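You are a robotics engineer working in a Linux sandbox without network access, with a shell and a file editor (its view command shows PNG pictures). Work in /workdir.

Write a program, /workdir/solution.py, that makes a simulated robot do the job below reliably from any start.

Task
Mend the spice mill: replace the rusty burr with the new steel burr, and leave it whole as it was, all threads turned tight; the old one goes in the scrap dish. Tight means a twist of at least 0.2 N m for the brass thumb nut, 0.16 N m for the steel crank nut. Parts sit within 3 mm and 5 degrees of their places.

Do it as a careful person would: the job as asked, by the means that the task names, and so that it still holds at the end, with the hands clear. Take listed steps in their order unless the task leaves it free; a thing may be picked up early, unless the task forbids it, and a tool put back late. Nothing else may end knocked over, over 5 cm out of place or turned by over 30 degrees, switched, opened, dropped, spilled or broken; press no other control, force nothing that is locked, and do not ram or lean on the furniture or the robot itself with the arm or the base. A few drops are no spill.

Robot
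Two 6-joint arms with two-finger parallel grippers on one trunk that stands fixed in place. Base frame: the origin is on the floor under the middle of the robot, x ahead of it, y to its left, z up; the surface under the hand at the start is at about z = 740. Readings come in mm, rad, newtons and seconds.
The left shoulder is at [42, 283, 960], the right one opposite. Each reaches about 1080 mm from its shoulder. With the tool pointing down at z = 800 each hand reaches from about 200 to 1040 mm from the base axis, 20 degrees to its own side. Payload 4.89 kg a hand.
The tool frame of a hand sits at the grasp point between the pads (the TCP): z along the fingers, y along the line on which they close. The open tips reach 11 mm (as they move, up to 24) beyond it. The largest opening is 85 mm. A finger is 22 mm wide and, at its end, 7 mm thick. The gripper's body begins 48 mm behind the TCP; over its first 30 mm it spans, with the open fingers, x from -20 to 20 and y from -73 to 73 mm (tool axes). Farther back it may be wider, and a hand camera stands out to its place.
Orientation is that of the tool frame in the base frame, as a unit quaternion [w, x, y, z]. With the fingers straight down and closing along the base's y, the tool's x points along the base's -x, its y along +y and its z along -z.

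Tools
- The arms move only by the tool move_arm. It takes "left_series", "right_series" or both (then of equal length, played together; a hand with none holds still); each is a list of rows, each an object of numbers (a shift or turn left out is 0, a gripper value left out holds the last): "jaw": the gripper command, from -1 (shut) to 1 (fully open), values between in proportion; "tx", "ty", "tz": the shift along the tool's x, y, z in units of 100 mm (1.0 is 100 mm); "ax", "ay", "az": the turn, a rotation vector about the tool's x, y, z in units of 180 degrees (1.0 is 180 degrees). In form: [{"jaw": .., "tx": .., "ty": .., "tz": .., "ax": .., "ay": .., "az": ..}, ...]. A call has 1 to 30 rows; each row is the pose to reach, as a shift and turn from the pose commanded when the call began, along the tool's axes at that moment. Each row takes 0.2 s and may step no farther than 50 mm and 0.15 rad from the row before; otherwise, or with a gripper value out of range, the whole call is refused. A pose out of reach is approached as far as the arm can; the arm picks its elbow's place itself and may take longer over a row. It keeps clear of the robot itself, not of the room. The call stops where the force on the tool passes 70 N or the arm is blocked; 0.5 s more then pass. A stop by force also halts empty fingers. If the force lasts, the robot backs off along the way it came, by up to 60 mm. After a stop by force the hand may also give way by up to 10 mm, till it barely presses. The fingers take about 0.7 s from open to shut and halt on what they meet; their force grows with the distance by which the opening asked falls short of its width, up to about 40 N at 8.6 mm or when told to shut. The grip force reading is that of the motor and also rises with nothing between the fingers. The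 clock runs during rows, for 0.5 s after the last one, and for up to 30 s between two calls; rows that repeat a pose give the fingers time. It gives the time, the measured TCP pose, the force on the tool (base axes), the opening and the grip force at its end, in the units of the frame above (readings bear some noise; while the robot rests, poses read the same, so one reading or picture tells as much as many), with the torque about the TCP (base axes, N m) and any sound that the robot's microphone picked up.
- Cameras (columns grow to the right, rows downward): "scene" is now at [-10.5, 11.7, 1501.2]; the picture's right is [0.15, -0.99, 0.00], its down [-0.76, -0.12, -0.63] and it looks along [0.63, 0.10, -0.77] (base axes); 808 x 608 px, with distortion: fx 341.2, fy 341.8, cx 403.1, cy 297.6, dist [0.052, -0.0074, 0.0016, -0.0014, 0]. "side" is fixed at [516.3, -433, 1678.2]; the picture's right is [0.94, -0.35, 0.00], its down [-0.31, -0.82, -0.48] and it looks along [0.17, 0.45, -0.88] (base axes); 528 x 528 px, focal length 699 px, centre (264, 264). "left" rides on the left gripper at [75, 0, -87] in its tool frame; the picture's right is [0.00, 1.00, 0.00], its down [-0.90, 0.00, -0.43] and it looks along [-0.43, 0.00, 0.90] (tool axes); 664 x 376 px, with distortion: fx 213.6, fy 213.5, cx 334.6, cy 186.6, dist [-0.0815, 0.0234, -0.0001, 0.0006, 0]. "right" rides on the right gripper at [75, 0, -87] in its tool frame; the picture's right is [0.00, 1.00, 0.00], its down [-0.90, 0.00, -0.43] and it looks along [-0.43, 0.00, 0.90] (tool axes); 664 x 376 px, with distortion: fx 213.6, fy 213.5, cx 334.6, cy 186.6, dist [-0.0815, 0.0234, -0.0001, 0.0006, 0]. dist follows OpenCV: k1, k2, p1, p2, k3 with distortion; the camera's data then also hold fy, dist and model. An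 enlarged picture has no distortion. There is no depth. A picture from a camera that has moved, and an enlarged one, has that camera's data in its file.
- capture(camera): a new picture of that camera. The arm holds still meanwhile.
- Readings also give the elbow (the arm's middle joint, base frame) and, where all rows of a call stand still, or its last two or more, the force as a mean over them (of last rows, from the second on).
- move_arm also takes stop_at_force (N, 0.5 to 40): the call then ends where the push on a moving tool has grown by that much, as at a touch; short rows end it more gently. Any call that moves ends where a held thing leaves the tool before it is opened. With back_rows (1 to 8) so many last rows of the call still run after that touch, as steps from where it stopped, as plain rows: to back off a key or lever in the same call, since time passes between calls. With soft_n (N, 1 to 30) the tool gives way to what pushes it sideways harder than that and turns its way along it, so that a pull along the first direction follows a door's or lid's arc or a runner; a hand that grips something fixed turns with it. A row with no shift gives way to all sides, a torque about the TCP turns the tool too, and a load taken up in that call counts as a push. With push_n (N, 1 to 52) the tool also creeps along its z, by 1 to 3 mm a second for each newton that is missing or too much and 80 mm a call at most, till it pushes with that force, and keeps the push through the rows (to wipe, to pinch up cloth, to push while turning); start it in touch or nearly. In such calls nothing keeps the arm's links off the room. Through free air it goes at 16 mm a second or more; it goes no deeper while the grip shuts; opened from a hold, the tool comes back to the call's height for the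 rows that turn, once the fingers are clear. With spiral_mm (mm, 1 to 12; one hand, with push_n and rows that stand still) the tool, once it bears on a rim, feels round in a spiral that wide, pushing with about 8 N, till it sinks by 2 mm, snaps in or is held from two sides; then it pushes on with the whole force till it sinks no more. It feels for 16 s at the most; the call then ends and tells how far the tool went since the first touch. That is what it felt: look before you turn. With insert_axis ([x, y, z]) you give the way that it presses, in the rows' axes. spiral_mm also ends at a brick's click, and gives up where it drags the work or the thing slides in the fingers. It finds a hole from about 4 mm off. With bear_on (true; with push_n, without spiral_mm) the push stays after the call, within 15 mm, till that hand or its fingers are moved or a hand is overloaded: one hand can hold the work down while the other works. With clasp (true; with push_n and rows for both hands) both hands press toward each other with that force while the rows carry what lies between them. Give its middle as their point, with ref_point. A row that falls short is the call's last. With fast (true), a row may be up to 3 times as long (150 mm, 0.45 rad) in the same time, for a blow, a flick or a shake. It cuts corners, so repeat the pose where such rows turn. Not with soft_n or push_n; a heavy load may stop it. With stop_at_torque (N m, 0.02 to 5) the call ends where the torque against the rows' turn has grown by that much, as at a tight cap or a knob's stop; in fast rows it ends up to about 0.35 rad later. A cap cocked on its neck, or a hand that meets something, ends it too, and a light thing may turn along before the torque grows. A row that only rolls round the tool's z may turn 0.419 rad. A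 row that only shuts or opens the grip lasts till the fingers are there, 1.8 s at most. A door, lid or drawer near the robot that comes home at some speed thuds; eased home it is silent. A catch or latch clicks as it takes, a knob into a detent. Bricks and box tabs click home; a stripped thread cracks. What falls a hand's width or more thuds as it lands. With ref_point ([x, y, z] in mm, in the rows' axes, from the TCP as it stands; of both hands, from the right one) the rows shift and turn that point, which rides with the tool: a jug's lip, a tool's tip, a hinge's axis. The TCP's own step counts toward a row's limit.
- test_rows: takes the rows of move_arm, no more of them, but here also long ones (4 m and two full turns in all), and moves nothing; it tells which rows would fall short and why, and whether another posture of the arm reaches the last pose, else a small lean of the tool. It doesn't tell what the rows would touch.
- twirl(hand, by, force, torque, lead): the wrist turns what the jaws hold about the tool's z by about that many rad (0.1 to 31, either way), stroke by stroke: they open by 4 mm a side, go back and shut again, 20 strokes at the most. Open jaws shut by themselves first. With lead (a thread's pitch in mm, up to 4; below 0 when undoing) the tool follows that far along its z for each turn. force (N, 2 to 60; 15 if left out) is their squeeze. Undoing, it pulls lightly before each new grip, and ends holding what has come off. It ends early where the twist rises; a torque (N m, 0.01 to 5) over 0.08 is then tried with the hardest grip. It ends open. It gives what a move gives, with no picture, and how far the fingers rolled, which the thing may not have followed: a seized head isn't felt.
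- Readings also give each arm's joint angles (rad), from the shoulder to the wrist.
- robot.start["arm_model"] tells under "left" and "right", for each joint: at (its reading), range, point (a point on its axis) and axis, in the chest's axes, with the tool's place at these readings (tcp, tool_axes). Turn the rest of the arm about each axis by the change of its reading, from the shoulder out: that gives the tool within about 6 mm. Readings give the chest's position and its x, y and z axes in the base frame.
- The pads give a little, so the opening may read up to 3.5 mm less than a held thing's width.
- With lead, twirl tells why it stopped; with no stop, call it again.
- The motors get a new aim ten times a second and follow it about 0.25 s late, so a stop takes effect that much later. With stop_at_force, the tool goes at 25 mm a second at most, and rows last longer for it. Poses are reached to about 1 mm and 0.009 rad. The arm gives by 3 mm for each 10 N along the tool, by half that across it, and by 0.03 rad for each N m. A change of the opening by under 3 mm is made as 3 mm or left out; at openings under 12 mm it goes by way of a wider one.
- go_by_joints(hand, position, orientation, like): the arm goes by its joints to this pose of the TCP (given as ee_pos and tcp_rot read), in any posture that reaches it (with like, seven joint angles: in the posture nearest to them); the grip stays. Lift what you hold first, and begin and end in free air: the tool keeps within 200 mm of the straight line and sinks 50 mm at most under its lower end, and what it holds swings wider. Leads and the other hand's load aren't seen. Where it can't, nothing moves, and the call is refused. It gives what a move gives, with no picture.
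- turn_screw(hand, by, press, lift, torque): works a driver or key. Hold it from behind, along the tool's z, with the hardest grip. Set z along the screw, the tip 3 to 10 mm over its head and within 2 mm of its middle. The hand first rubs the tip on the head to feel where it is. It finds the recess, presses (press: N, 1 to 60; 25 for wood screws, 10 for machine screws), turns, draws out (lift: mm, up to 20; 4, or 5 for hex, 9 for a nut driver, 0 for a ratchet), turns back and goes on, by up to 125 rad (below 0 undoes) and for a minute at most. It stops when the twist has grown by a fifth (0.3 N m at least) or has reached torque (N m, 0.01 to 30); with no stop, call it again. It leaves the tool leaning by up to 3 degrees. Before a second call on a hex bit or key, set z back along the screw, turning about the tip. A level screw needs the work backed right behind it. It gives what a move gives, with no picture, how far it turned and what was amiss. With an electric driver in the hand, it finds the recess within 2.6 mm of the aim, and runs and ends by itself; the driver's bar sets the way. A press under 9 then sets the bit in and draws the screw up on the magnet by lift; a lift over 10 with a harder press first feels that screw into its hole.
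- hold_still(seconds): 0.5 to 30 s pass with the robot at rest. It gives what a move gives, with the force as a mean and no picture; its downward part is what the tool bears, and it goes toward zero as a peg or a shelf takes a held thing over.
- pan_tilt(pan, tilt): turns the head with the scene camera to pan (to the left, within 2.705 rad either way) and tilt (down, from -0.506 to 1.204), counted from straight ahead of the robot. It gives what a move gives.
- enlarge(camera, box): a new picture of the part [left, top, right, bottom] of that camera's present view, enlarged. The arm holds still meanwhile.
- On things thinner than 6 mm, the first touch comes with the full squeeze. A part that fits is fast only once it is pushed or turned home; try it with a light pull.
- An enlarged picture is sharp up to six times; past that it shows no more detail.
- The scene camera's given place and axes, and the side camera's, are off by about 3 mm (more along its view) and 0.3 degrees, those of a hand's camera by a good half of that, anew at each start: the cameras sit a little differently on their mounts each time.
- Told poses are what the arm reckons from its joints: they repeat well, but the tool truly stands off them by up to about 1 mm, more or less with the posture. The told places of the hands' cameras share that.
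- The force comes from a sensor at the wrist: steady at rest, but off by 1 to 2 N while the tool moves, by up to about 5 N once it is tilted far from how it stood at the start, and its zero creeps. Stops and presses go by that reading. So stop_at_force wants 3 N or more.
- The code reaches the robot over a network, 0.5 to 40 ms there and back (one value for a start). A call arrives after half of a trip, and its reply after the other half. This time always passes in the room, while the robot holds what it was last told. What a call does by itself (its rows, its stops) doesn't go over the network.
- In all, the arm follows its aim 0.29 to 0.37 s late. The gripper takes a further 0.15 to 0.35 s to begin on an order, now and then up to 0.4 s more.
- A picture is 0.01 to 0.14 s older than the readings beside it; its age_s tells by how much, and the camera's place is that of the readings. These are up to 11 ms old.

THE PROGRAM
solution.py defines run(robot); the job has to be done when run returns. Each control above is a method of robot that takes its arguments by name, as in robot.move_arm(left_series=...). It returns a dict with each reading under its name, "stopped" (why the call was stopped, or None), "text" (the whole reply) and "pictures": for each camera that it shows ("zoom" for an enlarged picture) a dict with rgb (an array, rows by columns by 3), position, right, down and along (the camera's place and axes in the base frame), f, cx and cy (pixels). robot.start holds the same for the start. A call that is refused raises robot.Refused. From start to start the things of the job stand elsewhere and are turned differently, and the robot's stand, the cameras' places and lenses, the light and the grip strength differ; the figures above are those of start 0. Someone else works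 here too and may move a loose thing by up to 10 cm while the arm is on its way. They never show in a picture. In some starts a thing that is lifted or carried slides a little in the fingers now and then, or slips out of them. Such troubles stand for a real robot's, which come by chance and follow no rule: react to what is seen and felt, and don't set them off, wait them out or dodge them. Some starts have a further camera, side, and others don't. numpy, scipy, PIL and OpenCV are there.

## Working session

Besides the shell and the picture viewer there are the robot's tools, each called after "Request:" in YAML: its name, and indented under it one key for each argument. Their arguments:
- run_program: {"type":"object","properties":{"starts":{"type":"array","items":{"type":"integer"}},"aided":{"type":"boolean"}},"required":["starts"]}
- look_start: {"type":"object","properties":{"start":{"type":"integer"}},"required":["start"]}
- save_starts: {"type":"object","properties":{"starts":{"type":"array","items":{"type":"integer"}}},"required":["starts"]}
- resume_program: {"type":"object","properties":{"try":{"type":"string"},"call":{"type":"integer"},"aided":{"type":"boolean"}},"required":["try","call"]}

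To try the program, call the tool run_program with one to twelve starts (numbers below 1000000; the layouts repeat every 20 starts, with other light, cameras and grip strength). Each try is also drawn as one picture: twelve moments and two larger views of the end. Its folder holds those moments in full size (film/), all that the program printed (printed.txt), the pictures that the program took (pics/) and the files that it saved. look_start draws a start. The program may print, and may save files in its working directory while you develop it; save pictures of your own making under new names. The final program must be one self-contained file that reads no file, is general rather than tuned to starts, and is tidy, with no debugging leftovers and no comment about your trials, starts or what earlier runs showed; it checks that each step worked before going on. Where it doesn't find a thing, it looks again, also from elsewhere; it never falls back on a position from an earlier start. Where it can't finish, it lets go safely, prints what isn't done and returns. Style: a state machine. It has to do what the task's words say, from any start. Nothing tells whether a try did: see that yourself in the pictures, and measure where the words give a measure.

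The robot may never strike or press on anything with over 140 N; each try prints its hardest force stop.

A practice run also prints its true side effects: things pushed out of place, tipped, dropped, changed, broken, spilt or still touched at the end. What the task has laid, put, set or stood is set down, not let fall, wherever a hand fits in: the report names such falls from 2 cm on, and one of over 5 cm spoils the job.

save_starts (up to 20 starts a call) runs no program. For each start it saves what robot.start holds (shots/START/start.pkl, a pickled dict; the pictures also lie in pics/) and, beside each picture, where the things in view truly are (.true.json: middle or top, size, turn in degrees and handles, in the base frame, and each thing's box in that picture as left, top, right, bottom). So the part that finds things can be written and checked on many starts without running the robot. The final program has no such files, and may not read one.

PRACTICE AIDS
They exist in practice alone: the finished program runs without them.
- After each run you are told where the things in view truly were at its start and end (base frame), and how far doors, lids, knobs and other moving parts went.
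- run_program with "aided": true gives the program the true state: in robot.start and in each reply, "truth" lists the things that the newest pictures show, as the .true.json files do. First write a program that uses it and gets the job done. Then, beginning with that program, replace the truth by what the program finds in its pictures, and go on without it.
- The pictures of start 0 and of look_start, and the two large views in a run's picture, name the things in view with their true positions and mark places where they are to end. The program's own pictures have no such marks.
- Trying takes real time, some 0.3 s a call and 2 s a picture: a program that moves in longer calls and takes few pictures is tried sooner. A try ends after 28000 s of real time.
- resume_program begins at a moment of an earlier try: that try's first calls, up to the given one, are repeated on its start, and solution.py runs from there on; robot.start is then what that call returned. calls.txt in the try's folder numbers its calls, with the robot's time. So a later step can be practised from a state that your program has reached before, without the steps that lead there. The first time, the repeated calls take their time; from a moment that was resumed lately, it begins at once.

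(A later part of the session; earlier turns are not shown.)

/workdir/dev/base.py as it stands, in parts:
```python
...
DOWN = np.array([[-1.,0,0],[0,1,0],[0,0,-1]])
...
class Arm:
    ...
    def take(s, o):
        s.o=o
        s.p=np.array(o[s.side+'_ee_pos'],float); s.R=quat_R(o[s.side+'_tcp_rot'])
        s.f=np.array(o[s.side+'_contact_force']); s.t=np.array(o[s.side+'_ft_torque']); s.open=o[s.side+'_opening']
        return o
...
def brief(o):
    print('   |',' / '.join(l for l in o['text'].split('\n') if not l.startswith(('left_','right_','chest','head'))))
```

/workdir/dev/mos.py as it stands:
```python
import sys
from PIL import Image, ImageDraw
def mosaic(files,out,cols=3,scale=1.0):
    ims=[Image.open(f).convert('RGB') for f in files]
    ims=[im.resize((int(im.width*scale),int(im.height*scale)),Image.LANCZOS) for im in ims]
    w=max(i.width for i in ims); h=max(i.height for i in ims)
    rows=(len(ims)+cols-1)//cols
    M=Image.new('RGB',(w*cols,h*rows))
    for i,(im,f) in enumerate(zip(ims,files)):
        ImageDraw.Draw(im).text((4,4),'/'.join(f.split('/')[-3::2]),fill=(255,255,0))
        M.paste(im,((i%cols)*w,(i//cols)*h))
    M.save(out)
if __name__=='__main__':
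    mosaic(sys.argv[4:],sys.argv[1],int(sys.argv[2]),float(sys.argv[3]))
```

```bash
cd /workdir; ls -la --time-style=full-iso solution.py runs/004_start0 runs/003_start0 | head -30; cat runs/004_start0/calls.txt | tail -8; python3 dev/mos.py view/m.png 2 0.8 runs/004_start0/pics/*zoom.png
```

```text
-rw-r--r-- 1 agent agent 2696 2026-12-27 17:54:36.933429903 +0000 solution.py

runs/003_start0:
total 1400
drwxr-xr-x 4 agent agent    4096 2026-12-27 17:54:23.473430507 +0000 .
drwxr-xr-x 5 agent agent    4096 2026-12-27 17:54:59.069428909 +0000 ..
-rw-r--r-- 1 agent agent     302 1970-01-01 00:00:00.000000000 +0000 calls.txt
drwxr-xr-x 2 agent agent    4096 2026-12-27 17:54:23.465430508 +0000 film
-rw-r--r-- 1 agent agent 1404307 1970-01-01 00:00:00.000000000 +0000 film.png
drwxr-xr-x 2 agent agent    4096 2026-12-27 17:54:14.129128809 +0000 pics
-rw-r--r-- 1 agent agent    2744 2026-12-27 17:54:14.137430927 +0000 printed.txt
-rw-r--r-- 1 agent agent    3475 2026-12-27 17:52:51.626717921 +0000 solution.py

runs/004_start0:
total 1468
drwxr-xr-x 4 agent agent    4096 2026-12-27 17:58:19.409419912 +0000 .
drwxr-xr-x 5 agent agent    4096 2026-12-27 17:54:59.069428909 +0000 ..
-rw-r--r-- 1 agent agent     410 1970-01-01 00:00:00.000000000 +0000 calls.txt
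drwxr-xr-x 2 agent agent    4096 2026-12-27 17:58:19.397419912 +0000 film
-rw-r--r-- 1 agent agent 1473382 1970-01-01 00:00:00.000000000 +0000 film.png
drwxr-xr-x 2 agent agent    4096 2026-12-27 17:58:03.434651003 +0000 pics
-rw-r--r-- 1 agent agent    1311 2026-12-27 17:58:02.657420664 +0000 printed.txt
-rw-r--r-- 1 agent agent    2696 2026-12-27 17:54:59.076287486 +0000 solution.py
16 116.7 s twirl
17 193.4 s twirl
18 193.5 s enlarge
19 257.6 s twirl
20 257.7 s enlarge
21 275.9 s twirl
22 276.0 s enlarge
23 276.0 s enlarge
```

View /workdir/view/m.png

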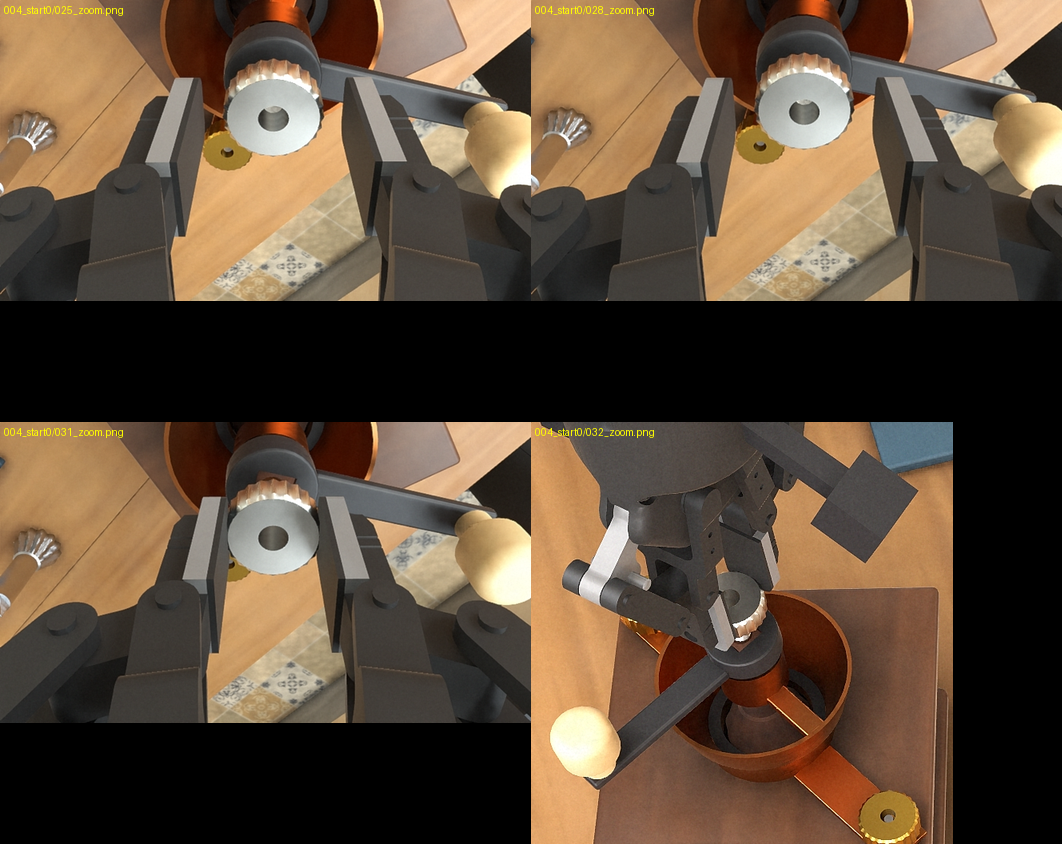

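```bash
cd /workdir; cat dev/base.py > solution.py; cat >> solution.py <<'E'
def run(robot):
    L=Arm(robot,'left'); Rr=Arm(robot,'right')
    def rel(rows,**kw):
        return L.take(robot.move_arm(left_series=rows,**kw))
    def pr(t): print(t,'%.2f'%L.o['clock'],np.round(L.p,1),np.round(np.degrees(Rot.from_matrix(L.R@DOWN.T).as_euler('zyx')),2),L.o['left_joint angles'])
    rel([dict(tz=-0.3)]); pr('up')
    for i in range(3): rel([dict()]); pr('zero')
    L.take(robot.hold_still(seconds=1)); pr('hold')
    for i in range(3): rel([dict(tx=0.003)]); pr('+.3')
    for i in range(3): rel([dict(tx=-0.003)]); pr('-.3')
    for i in range(2):
        rel([dict(tz=-0.3)]); pr('up')
        rel([dict(tz=0.3)]); pr('down')
    for i in range(2):
        rel([dict(tx=-0.4)]); pr('x')
        rel([dict(tx=0.4)]); pr('-x')
    rel([dict(az=-0.41*k/math.pi) for k in range(1,14)]) if L.o['left_joint angles'][6]<0 else rel([dict(az=0.41*k/math.pi) for k in range(1,14)]); pr('roll'); brief(L.o)
    rel([dict()]); pr('zero')
    try:
        rel([dict(az=-0.8*k/math.pi) for k in range(1,5)],fast=True); pr('fastroll'); brief(L.o)
    except robot.Refused as e: print(e)
    try:
        rel([dict(az=-0.41*k/math.pi,tz=0.001*k) for k in range(1,5)]); pr('roll+z'); brief(L.o)
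    except robot.Refused as e: print(e)
    try:
        rel([dict(az=-0.44*k/math.pi,tz=0.001*k) for k in range(1,5)],fast=True); pr('fast roll+z'); brief(L.o)
    except robot.Refused as e: print(e)
E
```

```text
(no output)
```

Request:
resume_program:
  try: "004_start0"
  call: 21
  aided: true

```text
start 0: the program ran to its end; ended at 299 s after 24 calls; force stops 0; side effects: spice top nut is still touched; picture: runs/005_start0/film.png
truly, at the start (base frame, mm): wooden spice mill middle [527.0, 77.0, 836.0], turned -109.0 degrees; steel burr middle [571.0, 326.0, 778.0], turned -26.0 degrees; copper hopper middle [527.0, 77.0, 873.0], turned -64.0 degrees; mill crank middle [492.0, 61.0, 925.0], turned -154.0 degrees; brass thumb nut middle [491.0, 151.0, 853.0], turned -109.0 degrees; brass thumb nut middle [562.0, 3.0, 853.0], turned -109.0 degrees; steel crank nut middle [527.0, 77.0, 927.0], turned -109.0 degrees; rusty burr middle [527.0, 77.0, 880.0], turned -154.0 degrees; spice scrap top [657.0, -152.0, 744.0], turned -90.0 degrees; spice mill drawer middle [504.0, 85.0, 774.0], slid to 0.0 (shut 0.0, open 70.0); spare part board middle [684.0, 320.0, 750.0], turned -94.0 degrees
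truly, at the end (base frame, mm): wooden spice mill middle [527.0, 77.0, 836.0], turned -109.0 degrees; steel burr middle [571.0, 326.0, 778.0], turned -26.0 degrees; copper hopper middle [527.0, 77.0, 873.0], turned -64.0 degrees; mill crank middle [491.0, 61.0, 924.0], turned -154.0 degrees; brass thumb nut middle [491.0, 151.0, 853.0], turned -109.0 degrees; brass thumb nut middle [562.0, 3.0, 853.0], turned -109.0 degrees; steel crank nut middle [527.0, 77.0, 967.0], turned 35.0 degrees; rusty burr middle [527.0, 77.0, 880.0], turned -154.0 degrees; spice scrap top [657.0, -152.0, 744.0], turned -90.0 degrees; spice mill drawer middle [504.0, 85.0, 774.0], slid to 0.0 (shut 0.0, open 70.0); scrap dish middle [657.0, -152.0, 752.0], turned -90.0 degrees; spare part board middle [684.0, 320.0, 750.0], turned -94.0 degrees; spice mill leaflet middle [894.0, 5.0, 873.0], turned -71.0 degrees
truly, parts that move: spice mill drawer slides from 0 (shut) to 70 (open) mm: 0 at the start, 0 to 0 on the way, 0 at the end
0.16] [0.403, 0.23, 0.0, 1.703, 1.936, 1.576, 2.691]
zero 278.40 [526.6  77.  993.1] [131.23  -0.2    0.16] [0.403, 0.23, 0.0, 1.703, 1.936, 1.576, 2.691]
zero 279.20 [526.6  77.  993.1] [131.23  -0.2    0.16] [0.403, 0.23, 0.0, 1.703, 1.934, 1.576, 2.691]
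hold 280.80 [526.6  77.  993.1] [131.23  -0.2    0.16] [0.403, 0.23, 0.0, 1.703, 1.934, 1.576, 2.691]
+.3 281.60 [526.6  76.9 993.1] [131.23  -0.2    0.16] [0.403, 0.23, 0.0, 1.703, 1.936, 1.576, 2.691]
+.3 282.40 [526.6  77.  993.1] [131.23  -0.2    0.16] [0.403, 0.23, 0.0, 1.703, 1.934, 1.576, 2.691]
+.3 283.20 [526.9  75.6 993. ] [131.07  -0.14   0.31] [0.405, 0.232, 0.0, 1.702, 1.934, 1.576, 2.693]
-.3 284.00 [526.9  75.7 993. ] [131.07  -0.2    0.16] [0.405, 0.232, 0.0, 1.702, 1.934, 1.576, 2.693]
-.3 284.90 [526.9  75.7 993. ] [131.07  -0.2    0.16] [0.405, 0.232, 0.0, 1.702, 1.934, 1.576, 2.693]
-.3 285.70 [526.7  76.8 992.8] [131.23  -0.2    0.16] [0.403, 0.23, 0.0, 1.703, 1.936, 1.576, 2.691]
up 286.50 [ 526.8   77.1 1023.8] [131.23  -0.14   0.31] [0.403, 0.208, 0.0, 1.649, 1.857, 1.576, 2.691]
down 287.30 [526.9  76.5 993.3] [131.23  -0.25   0.27] [0.403, 0.23, 0.0, 1.702, 1.936, 1.576, 2.693]
up 288.10 [ 526.7   76.6 1023.6] [131.23  -0.14   0.31] [0.403, 0.208, 0.0, 1.649, 1.857, 1.576, 2.693]
down 288.90 [526.5  76.5 993.3] [131.07  -0.25   0.27] [0.403, 0.23, 0.0, 1.703, 1.936, 1.576, 2.693]
x 289.80 [500.6 106.9 993. ] [131.07  -0.14   0.31] [0.37, 0.141, 0.0, 1.812, 1.953, 1.576, 2.658]
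-x 290.60 [526.6  76.  993.1] [131.23  -0.35   0.22] [0.405, 0.232, 0.0, 1.702, 1.936, 1.576, 2.693]
x 291.40 [499.9 107.2 992.8] [131.23  -0.14   0.31] [0.37, 0.14, 0.0, 1.813, 1.955, 1.576, 2.66]
-x 292.20 [526.6  76.5 992.9] [131.23  -0.25   0.27] [0.403, 0.23, 0.0, 1.703, 1.936, 1.576, 2.693]
roll 295.40 [526.8  76.5 992.9] [-174.15   -0.33    0.36] [0.405, 0.23, 0.0, 1.703, 1.937, 1.58, -2.635]
   | clock: 295.4 / left joints allow a turn about the tool's z of: [0.349, -5.585]
zero 296.20 [526.8  76.5 992.9] [-174.04   -0.33    0.36] [0.405, 0.23, 0.0, 1.703, 1.937, 1.58, -2.632]
row 1 steps farther than a row can; nothing moved
roll+z 297.70 [526.9  76.5 992.4] [-80.34  -0.3    0.35] [0.403, 0.23, 0.0, 1.703, 1.936, 1.578, -0.998]
   | clock: 297.7 / left joints allow a turn about the tool's z of: [1.92, -4.014]
fast roll+z 299.10 [526.9  76.6 992.5] [20.39 -0.05  0.36] [0.403, 0.232, 0.0, 1.702, 1.934, 1.578, 0.759]
   | clock: 299.1 / left joints allow a turn about the tool's z of: [3.665, -2.269]
```

```bash
cd /workdir; cat > dev/base.py <<'E'
import numpy as np, cv2, math
from scipy.spatial.transform import Rotation as Rot
np.set_printoptions(suppress=True,linewidth=200)
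def quat_R(q):
    return Rot.from_quat([q[1], q[2], q[3], q[0]]).as_matrix()
def R_quat(R):
    x,y,z,w = Rot.from_matrix(R).as_quat()
    return [float(w),float(x),float(y),float(z)]
def Rz(a): return Rot.from_rotvec([0,0,a]).as_matrix()
DOWN = np.array([[-1.,0,0],[0,1,0],[0,0,-1]])
def down(yaw): return Rz(yaw)@DOWN
def D(deg): return down(math.radians(deg))
def J(w): return float(np.clip(w/42.5-1,-1,1))

class Arm:
    def __init__(s, robot, side):
        s.r=robot; s.side=side; s.take(robot.start); s.sync()
    def sync(s): s.pc=s.p.copy(); s.Rc=s.R.copy()
    def take(s, o):
        s.o=o
        s.p=np.array(o[s.side+'_ee_pos'],float); s.R=quat_R(o[s.side+'_tcp_rot'])
        s.f=np.array(o[s.side+'_contact_force']); s.t=np.array(o[s.side+'_ft_torque']); s.open=o[s.side+'_opening']
        s.q=o[s.side+'_joint angles']
        return o
    def rows(s,p,R,step=45,astep=0.14,jaw=None,hold=0):
        d=s.Rc.T@(np.array(p,float)-s.pc); rv=Rot.from_matrix(s.Rc.T@R).as_rotvec()
        n=max(1,math.ceil(np.linalg.norm(d)/step),math.ceil(np.linalg.norm(rv)/astep))
        out=[]
        for k in list(range(1,n+1))+[n]*hold:
            a=d*k/n/100; b=rv*k/n/math.pi
            row=dict(tx=float(a[0]),ty=float(a[1]),tz=float(a[2]),ax=float(b[0]),ay=float(b[1]),az=float(b[2]))
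            if jaw is not None: row['jaw']=J(jaw)
            out.append(row)
        return out
    def play(s,rows,**kw):
        o=s.take(s.r.move_arm(**{s.side+'_series':rows},**kw))
        if o['stopped'] or 'push_n' in kw or 'soft_n' in kw: s.sync()
        else:
            r=rows[-1]
            s.pc=s.pc+s.Rc@np.array([r.get(k,0) for k in('tx','ty','tz')])*100
            s.Rc=s.Rc@Rot.from_rotvec(np.array([r.get(k,0) for k in('ax','ay','az')])*math.pi).as_matrix()
        return o
    def go(s,p=None,R=None,step=45,astep=0.14,jaw=None,hold=0,**kw):
        p=s.pc if p is None else p; R=s.Rc if R is None else R
        while True:
            rows=s.rows(p,R,step,astep,jaw,hold)
            o=s.play(rows[:30],**kw)
            if len(rows)<=30 or o['stopped']: return o
    def up(s,dz,**kw): return s.go(s.pc+[0,0,dz],**kw)
    def grip(s,w): return s.play([dict(jaw=J(w))])
    def say(s,tag):
        print(tag,'t=%.1f'%s.o['clock'],s.side[0],np.round(s.p,1),'ypr',np.round(np.degrees(Rot.from_matrix(s.R@DOWN.T).as_euler('zyx')),1),'F',s.f,'T',s.t,'open',s.open,'gf',s.o[s.side+'_gripper_force'],'stop',(s.o['stopped'] or '')[:90])
def truth(o,name):
    return [t for t in o['truth'] if t['name']==name]
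def show(o,names=('steel crank nut','mill crank','wooden spice mill')):
    print('    ',[(t['name'][-9:],t.get('centre'),t.get('yaw'),t.get('tilt')) for t in o['truth'] if t['name'] in names])
def brief(o):
    print('   |',' / '.join(l for l in o['text'].split('\n') if not l.startswith(('left_','right_','chest','head','clock','left joints','right joints'))))
E
cat dev/base.py > solution.py; cat >> solution.py <<'E'
def run(robot):
    L=Arm(robot,'left'); Rr=Arm(robot,'right')
    z=lambda: robot.enlarge(camera='left',box=[234,170,434,310])
    L.up(30); L.go([420,230,993],D(0)); L.go([420,230,772]); L.up(-15,step=3,stop_at_force=4); L.say('set nut')
    L.grip(45); L.up(60); show(z())
    # crank: arm points to -154; tool x opposite to the arm -> yaw = -154 (camera on the side away from the knob) 
    L.go([420,230,1000],D(26)); L.go([527,77,1000],D(26)); show(z()); 
    L.go([527,77,960]); z()
    L.go([527,77,932],hold=1); L.say('at crank'); z()
    L.grip(0); L.say('grip'); show(z())
    L.up(20,step=5,stop_at_force=10); L.say('lift'); show(z())
    L.up(30); L.say('lift'); show(z())
    robot.enlarge(camera='side',box=[60,150,200,290])
    L.go([440,-120,985],D(0)); L.go([440,-120,780]); L.up(-25,step=3,stop_at_force=4); L.say('set crank'); show(z())
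    L.grip(50); L.up(60); show(z())
    robot.enlarge(camera='side',box=[20,350,180,510])
    L.up(170); 
    L.go([527,77,1000],D(26)); z()
    robot.enlarge(camera='side',box=[60,150,200,290])
    # thumb nut
    L.go([491,151,960],D(26),jaw=38); z()
    L.go([491,151,871],hold=1); L.say('at nut'); z()
    robot.enlarge(camera='side',box=[20,110,200,290])
E
```

```text
(no output)
```

Request:
resume_program:
  try: "004_start0"
  call: 21
  aided: true

```text
start 0: the program ran to its end; ended at 310 s after 38 calls; force stops 0; side effects: none; picture: runs/006_start0/film.png
truly, at the start (base frame, mm): wooden spice mill middle [527.0, 77.0, 836.0], turned -109.0 degrees; steel burr middle [571.0, 326.0, 778.0], turned -26.0 degrees; copper hopper middle [527.0, 77.0, 873.0], turned -64.0 degrees; mill crank middle [492.0, 61.0, 925.0], turned -154.0 degrees; brass thumb nut middle [491.0, 151.0, 853.0], turned -109.0 degrees; brass thumb nut middle [562.0, 3.0, 853.0], turned -109.0 degrees; steel crank nut middle [527.0, 77.0, 927.0], turned -109.0 degrees; rusty burr middle [527.0, 77.0, 880.0], turned -154.0 degrees; spice scrap top [657.0, -152.0, 744.0], turned -90.0 degrees; spice mill drawer middle [504.0, 85.0, 774.0], slid to 0.0 (shut 0.0, open 70.0); spare part board middle [684.0, 320.0, 750.0], turned -94.0 degrees
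truly, at the end (base frame, mm): wooden spice mill middle [527.0, 77.0, 836.0], turned -109.0 degrees; steel burr middle [571.0, 326.0, 778.0], turned -26.0 degrees; copper hopper middle [527.0, 77.0, 873.0], turned -64.0 degrees; mill crank middle [689.0, -20.0, 61.0], turned -23.0 degrees; brass thumb nut middle [491.0, 151.0, 853.0], turned -109.0 degrees; brass thumb nut middle [562.0, 3.0, 853.0], turned -109.0 degrees; steel crank nut middle [421.0, 230.0, 747.0], turned 15.0 degrees; rusty burr middle [527.0, 77.0, 880.0], turned -154.0 degrees; spice scrap top [657.0, -152.0, 744.0], turned -90.0 degrees; spice mill drawer middle [504.0, 85.0, 774.0], slid to 0.0 (shut 0.0, open 70.0); spare part board middle [684.0, 320.0, 750.0], turned -94.0 degrees; scrap dish middle [657.0, -152.0, 752.0], turned -90.0 degrees; spice mill leaflet middle [894.0, 5.0, 873.0], turned -71.0 degrees
truly, parts that move: spice mill drawer slides from 0 (shut) to 70 (open) mm: 0 at the start, 0 to 0 on the way, 0 at the end
set nut t=283.4 l [419.9 230.9 774.3] ypr [0.2 0.  0.1] F [ 0.  -0.1  0.2] T [-0.01 -0.05  0.  ] open 26.9 gf 39.8 stop stopped in row 2 (left hand): the force on the tool changed by as much as was asked; the c
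     [('pice mill', [527.0, 77.0, 836.0], -109.0, 0), ('ill crank', [491.0, 61.0, 924.0], -154.0, 3), ('crank nut', [421.0, 230.0, 747.0], 15.0, 0)]
     [('pice mill', [527.0, 77.0, 836.0], -109.0, 0), ('ill crank', [491.0, 61.0, 924.0], -154.0, 3), ('crank nut', [421.0, 230.0, 747.0], 15.0, 0)]
at crank t=290.6 l [526.7  76.  931.5] ypr [25.7  0.1  0.2] F [ 0.  -0.2  0.3] T [0.05 0.   0.01] open 45.2 gf 0.0 stop 
grip t=292.7 l [526.7  76.5 931.6] ypr [25.7 -0.1  0.2] F [0.4 0.7 0.3] T [0.03 0.04 0.  ] open 30.8 gf 39.5 stop 
     [('pice mill', [527.0, 77.0, 836.0], -109.0, 0), ('ill crank', [492.0, 60.0, 925.0], -155.0, 3), ('crank nut', [421.0, 230.0, 747.0], 15.0, 0)]
lift t=294.3 l [526.8  76.  952.1] ypr [25.7 -0.1  0.2] F [ 0.5  0.  -1.4] T [0.02 0.02 0.  ] open 30.8 gf 39.0 stop 
     [('pice mill', [527.0, 77.0, 836.0], -109.0, 0), ('ill crank', [492.0, 60.0, 945.0], -155.0, 3), ('crank nut', [421.0, 230.0, 747.0], 15.0, 0)]
lift t=295.5 l [526.7  76.2 981.5] ypr [26.1  0.1  0.1] F [ 0.  -0.1  0.1] T [0. 0. 0.] open 10.5 gf 1.5 stop stopped in row 1 (left hand): the held thing left the tool; the commanded pose is now the 
     [('pice mill', [527.0, 77.0, 836.0], -109.0, 0), ('ill crank', [411.0, 85.0, 819.0], 159.0, 81), ('crank nut', [421.0, 230.0, 747.0], 15.0, 0)]
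set crank t=301.0 l [ 440.2 -120.5  763.6] ypr [0.1 0.1 0.1] F [ 0.  -0.1  1.2] T [0.06 0.02 0.02] open 0.0 gf 29.7 stop stopped in row 8 (left hand): the force on the tool changed by as much as was asked; the c
     [('pice mill', [527.0, 77.0, 836.0], -109.0, 0), ('ill crank', [689.0, -20.0, 61.0], -23.0, 0), ('crank nut', [421.0, 230.0, 747.0], 15.0, 0)]
     [('pice mill', [527.0, 77.0, 836.0], -109.0, 0), ('ill crank', [689.0, -20.0, 61.0], -23.0, 0), ('crank nut', [421.0, 230.0, 747.0], 15.0, 0)]
at nut t=309.5 l [491.1 151.3 870.2] ypr [25.7  0.2 -0.1] F [ 0.2  0.1 -0.1] T [-0.02  0.03  0.  ] open 37.8 gf 0.1 stop
```

```bash
cd /workdir; cat > dev/last.sh <<'E'
#!/bin/bash
ls -d /workdir/runs/* | tail -1
E
chmod +x dev/last.sh; R=$(dev/last.sh); cat $R/printed.txt; python3 dev/mos.py view/m.png 4 0.7 $R/pics/*zoom.png
```

```text
set nut t=283.4 l [419.9 230.9 774.3] ypr [0.2 0.  0.1] F [ 0.  -0.1  0.2] T [-0.01 -0.05  0.  ] open 26.9 gf 39.8 stop stopped in row 2 (left hand): the force on the tool changed by as much as was asked; the c
     [('pice mill', [527.0, 77.0, 836.0], -109.0, 0), ('ill crank', [491.0, 61.0, 924.0], -154.0, 3), ('crank nut', [421.0, 230.0, 747.0], 15.0, 0)]
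     [('pice mill', [527.0, 77.0, 836.0], -109.0, 0), ('ill crank', [491.0, 61.0, 924.0], -154.0, 3), ('crank nut', [421.0, 230.0, 747.0], 15.0, 0)]
at crank t=290.6 l [526.7  76.  931.5] ypr [25.7  0.1  0.2] F [ 0.  -0.2  0.3] T [0.05 0.   0.01] open 45.2 gf 0.0 stop 
grip t=292.7 l [526.7  76.5 931.6] ypr [25.7 -0.1  0.2] F [0.4 0.7 0.3] T [0.03 0.04 0.  ] open 30.8 gf 39.5 stop 
     [('pice mill', [527.0, 77.0, 836.0], -109.0, 0), ('ill crank', [492.0, 60.0, 925.0], -155.0, 3), ('crank nut', [421.0, 230.0, 747.0], 15.0, 0)]
lift t=294.3 l [526.8  76.  952.1] ypr [25.7 -0.1  0.2] F [ 0.5  0.  -1.4] T [0.02 0.02 0.  ] open 30.8 gf 39.0 stop 
     [('pice mill', [527.0, 77.0, 836.0], -109.0, 0), ('ill crank', [492.0, 60.0, 945.0], -155.0, 3), ('crank nut', [421.0, 230.0, 747.0], 15.0, 0)]
lift t=295.5 l [526.7  76.2 981.5] ypr [26.1  0.1  0.1] F [ 0.  -0.1  0.1] T [0. 0. 0.] open 10.5 gf 1.5 stop stopped in row 1 (left hand): the held thing left the tool; the commanded pose is now the 
     [('pice mill', [527.0, 77.0, 836.0], -109.0, 0), ('ill crank', [411.0, 85.0, 819.0], 159.0, 81), ('crank nut', [421.0, 230.0, 747.0], 15.0, 0)]
set crank t=301.0 l [ 440.2 -120.5  763.6] ypr [0.1 0.1 0.1] F [ 0.  -0.1  1.2] T [0.06 0.02 0.02] open 0.0 gf 29.7 stop stopped in row 8 (left hand): the force on the tool changed by as much as was asked; the c
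     [('pice mill', [527.0, 77.0, 836.0], -109.0, 0), ('ill crank', [689.0, -20.0, 61.0], -23.0, 0), ('crank nut', [421.0, 230.0, 747.0], 15.0, 0)]
     [('pice mill', [527.0, 77.0, 836.0], -109.0, 0), ('ill crank', [689.0, -20.0, 61.0], -23.0, 0), ('crank nut', [421.0, 230.0, 747.0], 15.0, 0)]
at nut t=309.5 l [491.1 151.3 870.2] ypr [25.7  0.2 -0.1] F [ 0.2  0.1 -0.1] T [-0.02  0.03  0.  ] open 37.8 gf 0.1 stop 
```

View /workdir/view/m.png

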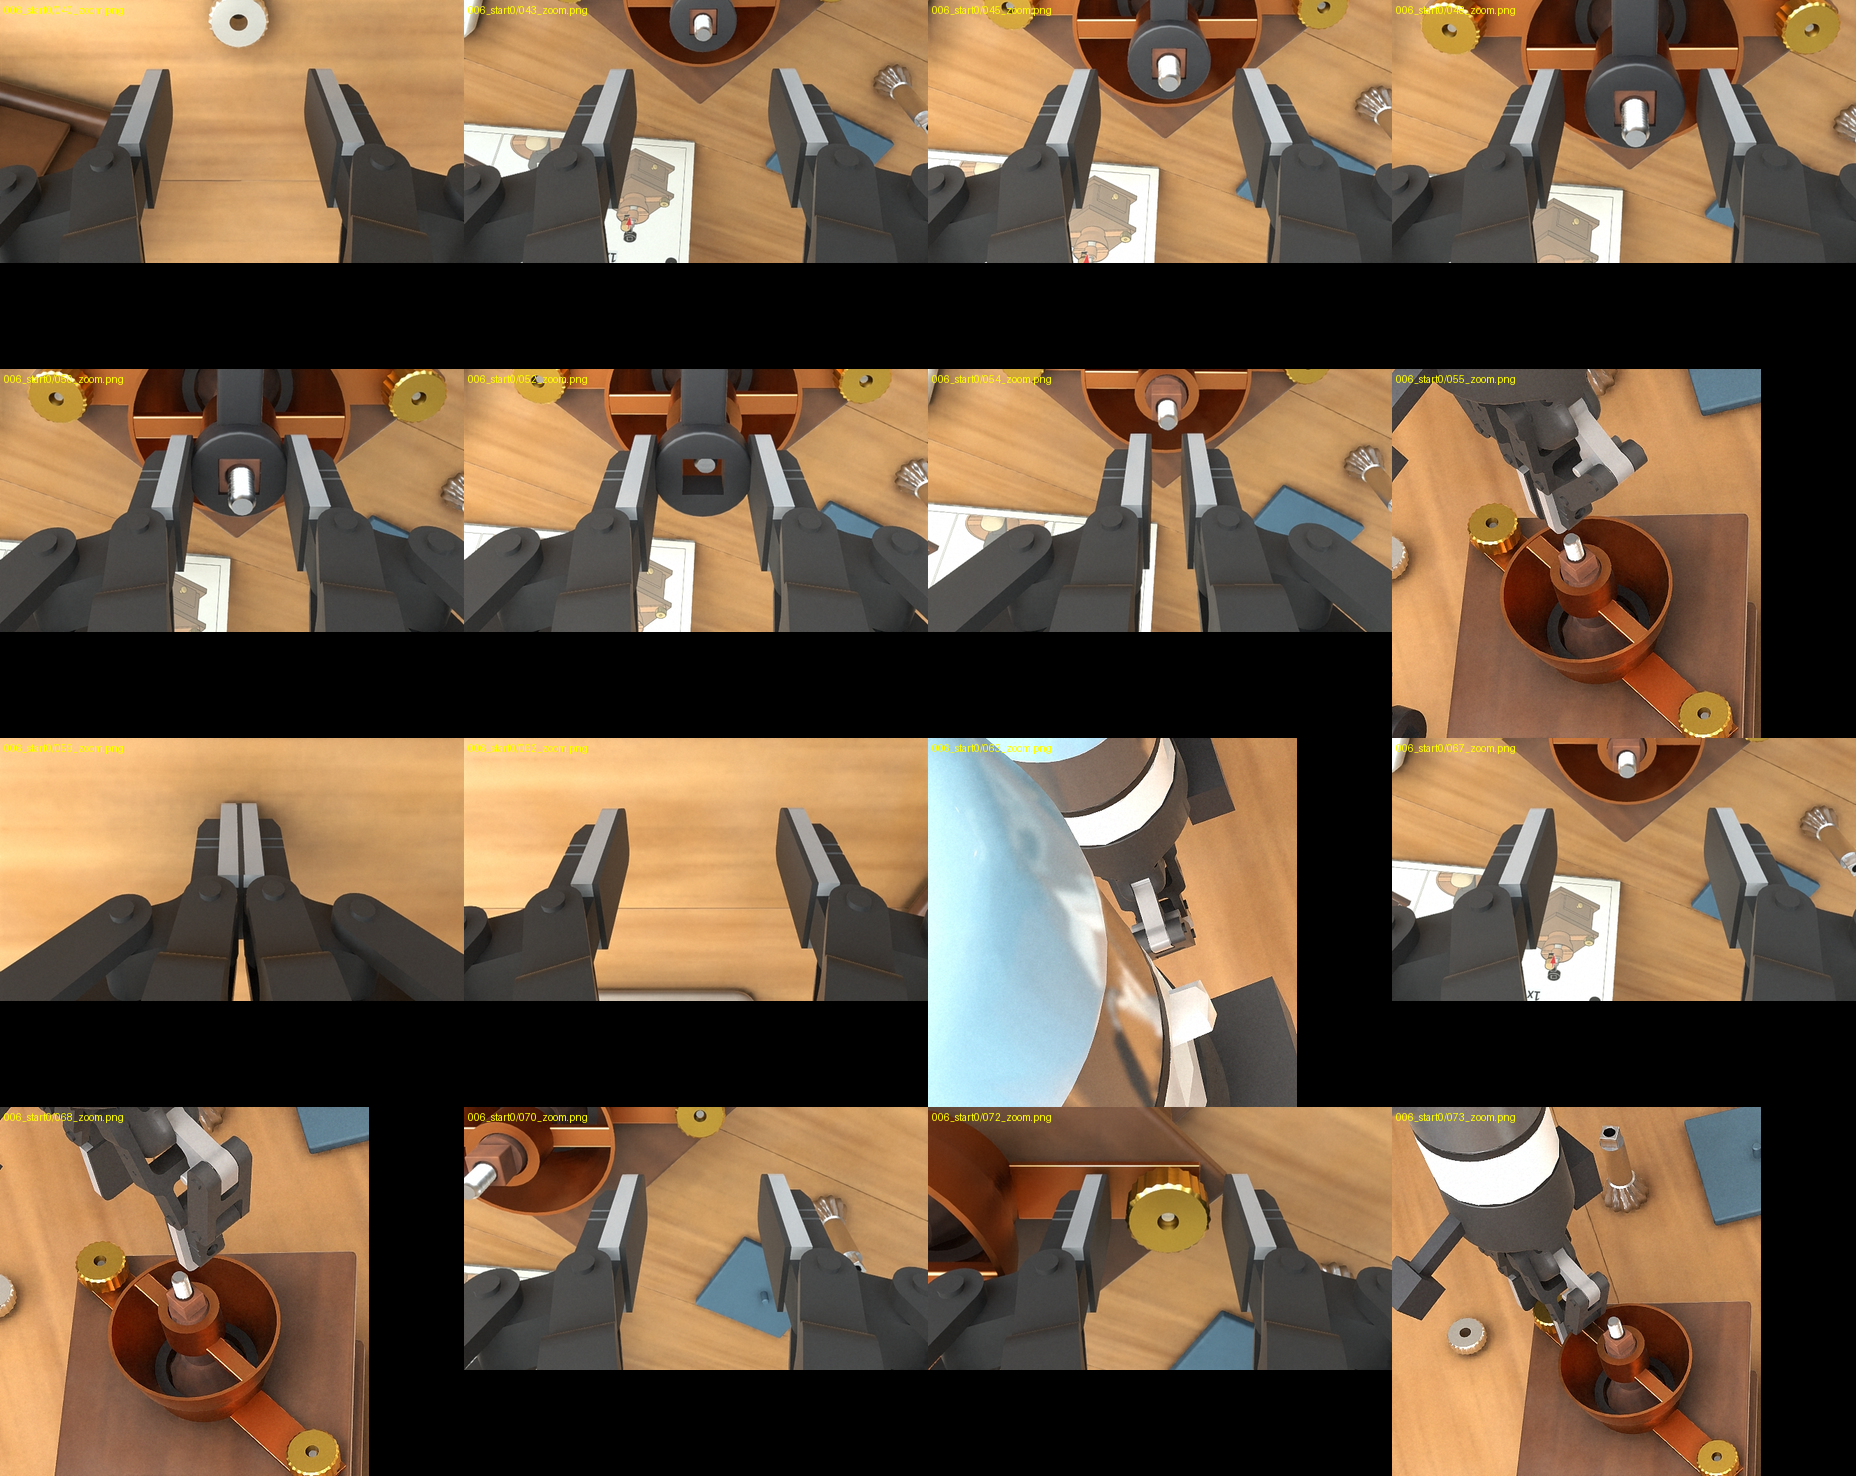

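```bash
cd /workdir; sed -n 17,40p runs/006_start0/calls.txt; cat dev/base.py > solution.py; cat >> solution.py <<'E'
def run(robot):
    L=Arm(robot,'left'); Rr=Arm(robot,'right')
    z=lambda: robot.enlarge(camera='left',box=[234,100,434,310])
    L.say('start')
    for i in range(8):
        L.up(6); L.say('lift'); show(z(),('mill crank',))
        if L.open<25: break
    for i in range(3):
        L.take(robot.hold_still(seconds=0.5)); show(robot.capture(camera='scene'),('mill crank',))
E
```

```text
17 193.4 s twirl
18 193.5 s enlarge
19 257.6 s twirl
20 257.7 s enlarge
21 275.9 s twirl
22 276.8 s move_arm
23 280.8 s move_arm
24 282.4 s move_arm
25 283.4 s move_arm
26 284.6 s move_arm
27 285.6 s move_arm
28 285.6 s enlarge
29 287.1 s move_arm
30 288.7 s move_arm
31 288.7 s enlarge
32 289.6 s move_arm
33 289.6 s enlarge
34 290.6 s move_arm
35 290.6 s enlarge
36 292.7 s move_arm
37 292.7 s enlarge
38 294.3 s move_arm
39 294.4 s enlarge
40 295.5 s move_arm
```

Request:
resume_program:
  try: "006_start0"
  call: 38
  aided: true

```text
start 0: the program ran to its end; ended at 304 s after 22 calls; force stops 0; side effects: spice crank is still touched; picture: runs/007_start0/film.png
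truly, at the start (base frame, mm): wooden spice mill middle [527.0, 77.0, 836.0], turned -109.0 degrees; steel burr middle [571.0, 326.0, 778.0], turned -26.0 degrees; copper hopper middle [527.0, 77.0, 873.0], turned -64.0 degrees; mill crank middle [492.0, 61.0, 925.0], turned -154.0 degrees; brass thumb nut middle [491.0, 151.0, 853.0], turned -109.0 degrees; brass thumb nut middle [562.0, 3.0, 853.0], turned -109.0 degrees; steel crank nut middle [527.0, 77.0, 927.0], turned -109.0 degrees; rusty burr middle [527.0, 77.0, 880.0], turned -154.0 degrees; spice scrap top [657.0, -152.0, 744.0], turned -90.0 degrees; spice mill drawer middle [504.0, 85.0, 774.0], slid to 0.0 (shut 0.0, open 70.0); spare part board middle [684.0, 320.0, 750.0], turned -94.0 degrees
truly, at the end (base frame, mm): wooden spice mill middle [527.0, 77.0, 836.0], turned -109.0 degrees; steel burr middle [571.0, 326.0, 778.0], turned -26.0 degrees; copper hopper middle [527.0, 77.0, 873.0], turned -64.0 degrees; mill crank middle [492.0, 60.0, 992.0], turned -154.0 degrees; brass thumb nut middle [491.0, 151.0, 853.0], turned -109.0 degrees; brass thumb nut middle [562.0, 3.0, 853.0], turned -109.0 degrees; steel crank nut middle [421.0, 230.0, 747.0], turned 15.0 degrees; rusty burr middle [527.0, 77.0, 880.0], turned -154.0 degrees; spice scrap top [657.0, -152.0, 744.0], turned -90.0 degrees; spice mill drawer middle [504.0, 85.0, 774.0], slid to 0.0 (shut 0.0, open 70.0); scrap dish middle [657.0, -152.0, 752.0], turned -90.0 degrees; spare part board middle [684.0, 320.0, 750.0], turned -94.0 degrees; spice mill leaflet middle [894.0, 5.0, 873.0], turned -71.0 degrees
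truly, parts that move: spice mill drawer slides from 0 (shut) to 70 (open) mm: 0 at the start, 0 to 0 on the way, 0 at the end
start t=294.3 l [526.5  76.3 951.8] ypr [25.9 -0.1  0.1] F [ 0.4 -0.1 -1.3] T [0.02 0.02 0.  ] open 30.8 gf 39.2 stop 
lift t=295.1 l [526.4  76.7 957.3] ypr [25.9 -0.1  0.1] F [ 0.1 -0.1 -1.4] T [ 0.03 -0.03 -0.01] open 30.8 gf 38.6 stop 
     [('ill crank', [492.0, 60.0, 950.0], -154.0, 3)]
lift t=296.0 l [526.6  76.6 963.2] ypr [25.9 -0.1  0.1] F [ 0.2  0.  -0.8] T [ 0.02 -0.02  0.01] open 30.8 gf 38.8 stop 
     [('ill crank', [492.0, 60.0, 956.0], -154.0, 3)]
lift t=296.9 l [526.6  76.5 969.3] ypr [25.9 -0.1  0.1] F [ 0.3  0.1 -1.3] T [0.01 0.   0.01] open 30.8 gf 39.2 stop 
     [('ill crank', [492.0, 60.0, 962.0], -154.0, 3)]
lift t=297.8 l [526.8  76.5 975. ] ypr [25.9 -0.1  0.1] F [ 0.3 -0.4 -1.1] T [ 0.08 -0.02  0.  ] open 30.8 gf 39.2 stop 
     [('ill crank', [492.0, 60.0, 968.0], -154.0, 3)]
lift t=298.6 l [526.6  76.6 981.1] ypr [25.9 -0.1  0.1] F [ 0.6  0.  -0.8] T [0.01 0.03 0.  ] open 30.8 gf 39.4 stop 
     [('ill crank', [492.0, 60.0, 974.0], -154.0, 3)]
lift t=299.5 l [526.9  76.6 987.9] ypr [25.9 -0.2  0.2] F [ 0.2 -0.1 -1. ] T [ 0.04 -0.01 -0.01] open 30.8 gf 39.3 stop 
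     [('ill crank', [492.0, 60.0, 981.0], -154.0, 3)]
lift t=300.3 l [526.8  76.5 993.1] ypr [25.9 -0.1  0.1] F [ 0.4 -0.2 -1.2] T [ 0.07  0.01 -0.01] open 30.8 gf 39.1 stop 
     [('ill crank', [492.0, 60.0, 986.0], -154.0, 3)]
lift t=301.2 l [526.8  76.6 999.2] ypr [25.9 -0.1  0.1] F [ 0.   0.  -0.7] T [ 0.03 -0.03  0.  ] open 30.8 gf 39.2 stop 
     [('ill crank', [492.0, 60.0, 992.0], -154.0, 3)]
     [('ill crank', [492.0, 60.0, 992.0], -154.0, 3)]
     [('ill crank', [492.0, 60.0, 992.0], -154.0, 3)]
     [('ill crank', [492.0, 60.0, 992.0], -154.0, 3)]
```

```bash
cd /workdir; R=$(dev/last.sh); cat $R/printed.txt; python3 dev/mos.py view/m.png 4 0.5 $R/pics/*zoom.png
```

```text
start t=294.3 l [526.5  76.3 951.8] ypr [25.9 -0.1  0.1] F [ 0.4 -0.1 -1.3] T [0.02 0.02 0.  ] open 30.8 gf 39.2 stop 
lift t=295.1 l [526.4  76.7 957.3] ypr [25.9 -0.1  0.1] F [ 0.1 -0.1 -1.4] T [ 0.03 -0.03 -0.01] open 30.8 gf 38.6 stop 
     [('ill crank', [492.0, 60.0, 950.0], -154.0, 3)]
lift t=296.0 l [526.6  76.6 963.2] ypr [25.9 -0.1  0.1] F [ 0.2  0.  -0.8] T [ 0.02 -0.02  0.01] open 30.8 gf 38.8 stop 
     [('ill crank', [492.0, 60.0, 956.0], -154.0, 3)]
lift t=296.9 l [526.6  76.5 969.3] ypr [25.9 -0.1  0.1] F [ 0.3  0.1 -1.3] T [0.01 0.   0.01] open 30.8 gf 39.2 stop 
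     [('ill crank', [492.0, 60.0, 962.0], -154.0, 3)]
lift t=297.8 l [526.8  76.5 975. ] ypr [25.9 -0.1  0.1] F [ 0.3 -0.4 -1.1] T [ 0.08 -0.02  0.  ] open 30.8 gf 39.2 stop 
     [('ill crank', [492.0, 60.0, 968.0], -154.0, 3)]
lift t=298.6 l [526.6  76.6 981.1] ypr [25.9 -0.1  0.1] F [ 0.6  0.  -0.8] T [0.01 0.03 0.  ] open 30.8 gf 39.4 stop 
     [('ill crank', [492.0, 60.0, 974.0], -154.0, 3)]
lift t=299.5 l [526.9  76.6 987.9] ypr [25.9 -0.2  0.2] F [ 0.2 -0.1 -1. ] T [ 0.04 -0.01 -0.01] open 30.8 gf 39.3 stop 
     [('ill crank', [492.0, 60.0, 981.0], -154.0, 3)]
lift t=300.3 l [526.8  76.5 993.1] ypr [25.9 -0.1  0.1] F [ 0.4 -0.2 -1.2] T [ 0.07  0.01 -0.01] open 30.8 gf 39.1 stop 
     [('ill crank', [492.0, 60.0, 986.0], -154.0, 3)]
lift t=301.2 l [526.8  76.6 999.2] ypr [25.9 -0.1  0.1] F [ 0.   0.  -0.7] T [ 0.03 -0.03  0.  ] open 30.8 gf 39.2 stop 
     [('ill crank', [492.0, 60.0, 992.0], -154.0, 3)]
     [('ill crank', [492.0, 60.0, 992.0], -154.0, 3)]
     [('ill crank', [492.0, 60.0, 992.0], -154.0, 3)]
     [('ill crank', [492.0, 60.0, 992.0], -154.0, 3)]
```

View /workdir/view/m.png

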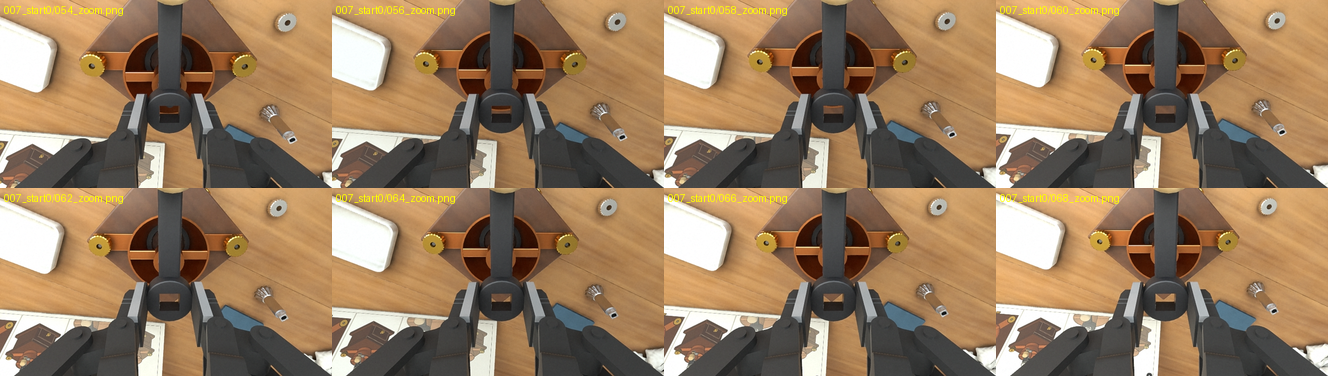

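```bash
cd /workdir; cat dev/base.py > solution.py; cat >> solution.py <<'E'
def run(robot):
    L=Arm(robot,'left'); Rr=Arm(robot,'right')
    z=lambda: robot.capture(camera='scene')
    L.say('start')
    for dz in (30,40,-40,40,-40,40):
        L.up(dz); L.say('lift'); show(z(),('mill crank',))
        if L.open<25: brief(L.o); break
    for i in range(3):
        L.take(robot.hold_still(seconds=0.5)); brief(L.o); show(z(),('mill crank',))
E
```

```text
(no output)
```

Request:
resume_program:
  try: "006_start0"
  call: 38
  aided: true

```text
start 0: the program ran to its end; ended at 303 s after 18 calls; force stops 0; side effects: spice crank is still touched; picture: runs/008_start0/film.png
truly, at the start (base frame, mm): wooden spice mill middle [527.0, 77.0, 836.0], turned -109.0 degrees; steel burr middle [571.0, 326.0, 778.0], turned -26.0 degrees; copper hopper middle [527.0, 77.0, 873.0], turned -64.0 degrees; mill crank middle [492.0, 61.0, 925.0], turned -154.0 degrees; brass thumb nut middle [491.0, 151.0, 853.0], turned -109.0 degrees; brass thumb nut middle [562.0, 3.0, 853.0], turned -109.0 degrees; steel crank nut middle [527.0, 77.0, 927.0], turned -109.0 degrees; rusty burr middle [527.0, 77.0, 880.0], turned -154.0 degrees; spice scrap top [657.0, -152.0, 744.0], turned -90.0 degrees; spice mill drawer middle [504.0, 85.0, 774.0], slid to 0.0 (shut 0.0, open 70.0); spare part board middle [684.0, 320.0, 750.0], turned -94.0 degrees
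truly, at the end (base frame, mm): wooden spice mill middle [527.0, 77.0, 836.0], turned -109.0 degrees; steel burr middle [571.0, 326.0, 778.0], turned -26.0 degrees; copper hopper middle [527.0, 77.0, 873.0], turned -64.0 degrees; mill crank middle [492.0, 60.0, 1015.0], turned -154.0 degrees; brass thumb nut middle [491.0, 151.0, 853.0], turned -109.0 degrees; brass thumb nut middle [562.0, 3.0, 853.0], turned -109.0 degrees; steel crank nut middle [421.0, 230.0, 747.0], turned 15.0 degrees; rusty burr middle [527.0, 77.0, 880.0], turned -154.0 degrees; spice scrap top [657.0, -152.0, 744.0], turned -90.0 degrees; spice mill drawer middle [504.0, 85.0, 774.0], slid to 0.0 (shut 0.0, open 70.0); scrap dish middle [657.0, -152.0, 752.0], turned -90.0 degrees; spare part board middle [684.0, 320.0, 750.0], turned -94.0 degrees; spice mill leaflet middle [894.0, 5.0, 873.0], turned -71.0 degrees
truly, parts that move: spice mill drawer slides from 0 (shut) to 70 (open) mm: 0 at the start, 0 to 0 on the way, 0 at the end
start t=294.3 l [526.5  76.3 951.8] ypr [25.9 -0.1  0.1] F [ 0.4 -0.1 -1.3] T [0.02 0.02 0.  ] open 30.8 gf 39.2 stop 
lift t=295.1 l [526.6  76.8 981.4] ypr [25.9  0.1  0.1] F [ 0.2 -0.2 -1.2] T [ 0.03 -0.03  0.  ] open 30.8 gf 38.8 stop 
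     [('ill crank', [492.0, 60.0, 975.0], -154.0, 3)]
lift t=296.0 l [ 526.2   76.4 1021.7] ypr [25.9  0.1  0.1] F [-0.1  0.4 -1.3] T [-0.03 -0.07 -0.01] open 30.8 gf 39.5 stop 
     [('ill crank', [491.0, 60.0, 1015.0], -154.0, 3)]
lift t=296.9 l [526.9  76.3 981.4] ypr [25.9  0.   0.1] F [ 0.1  0.3 -0.5] T [-0.03 -0.03  0.03] open 30.8 gf 38.9 stop 
     [('ill crank', [492.0, 60.0, 974.0], -154.0, 3)]
lift t=297.8 l [ 526.4   76.1 1020.9] ypr [25.9  0.1  0.1] F [ 0.   0.3 -1.1] T [-0.03 -0.05  0.01] open 30.8 gf 39.1 stop 
     [('ill crank', [491.0, 60.0, 1014.0], -154.0, 3)]
lift t=298.6 l [526.9  76.2 981.6] ypr [25.9  0.   0.1] F [-0.2  0.3 -0.6] T [-0.01 -0.06  0.02] open 30.8 gf 39.2 stop 
     [('ill crank', [492.0, 60.0, 975.0], -154.0, 3)]
lift t=299.5 l [ 526.4   76.  1021.5] ypr [25.9  0.1  0.1] F [-0.1 -0.5 -0.9] T [ 0.09 -0.07  0.  ] open 30.8 gf 39.6 stop 
     [('ill crank', [491.0, 60.0, 1015.0], -154.0, 3)]
   | 
     [('ill crank', [492.0, 60.0, 1015.0], -154.0, 3)]
   | 
     [('ill crank', [492.0, 60.0, 1015.0], -154.0, 3)]
   | 
     [('ill crank', [492.0, 60.0, 1015.0], -154.0, 3)]
```

```bash
cd /workdir; cat >> dev/base.py <<'E'
def yaw_of(R): return math.atan2(-R[1,0],-R[0,0])
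def roll(A,ang,dz=0,pre=(),post=(),rate=0.41,**kw):
    """turn by ang (ccw seen from above), rising by dz"""
    n=max(1,math.ceil(abs(ang)/rate))
    rows=list(pre)+[dict(az=-ang*k/n/math.pi,tz=-dz*k/n/100) for k in range(1,n+1)]
    last=rows[-1]
    rows+=[{**last,**p} for p in post]
    return A.play(rows,**kw)
E
cat dev/base.py > solution.py; cat >> solution.py <<'E'
def run(robot):
    L=Arm(robot,'left'); Rr=Arm(robot,'right')
    z=lambda: robot.enlarge(camera='left',box=[234,150,434,290])
    L.go([440,-120,985],D(0)); L.go([440,-120,780]); L.up(-25,step=3,stop_at_force=4); L.say('set crank'); show(z())
    if L.open<25: return
    L.grip(50); L.up(60); show(z())
    L.up(170); 
    N=('brass thumb nut','wooden spice mill')
    L.go([491,151,960],D(26),jaw=36)
    L.go([491,151,871],hold=1); L.say('at nut'); show(z(),N)
    roll(L,-2.3); L.say('back')
    for i in range(12):
        L.grip(0); L.say('grip')
        if i==0:
            for k in range(5):
                roll(L,0.06); L.say('brk')
            roll(L,4.3,dz=0.7)
        else: roll(L,4.6,dz=0.73)
        L.say('turn')
        f0=L.f[2]
        L.up(1.5); L.say('pull'); show(z(),N)
        if L.f[2]>f0-2: 
            L.up(3,step=1,stop_at_force=4); L.say('pull2')
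            if not L.o['stopped']: break
            L.go(L.p-[0,0,0.5])
        else: L.up(-1.5)
        L.grip(36); roll(L,-4.6); L.say('back')
E
```

```text
(no output)
```

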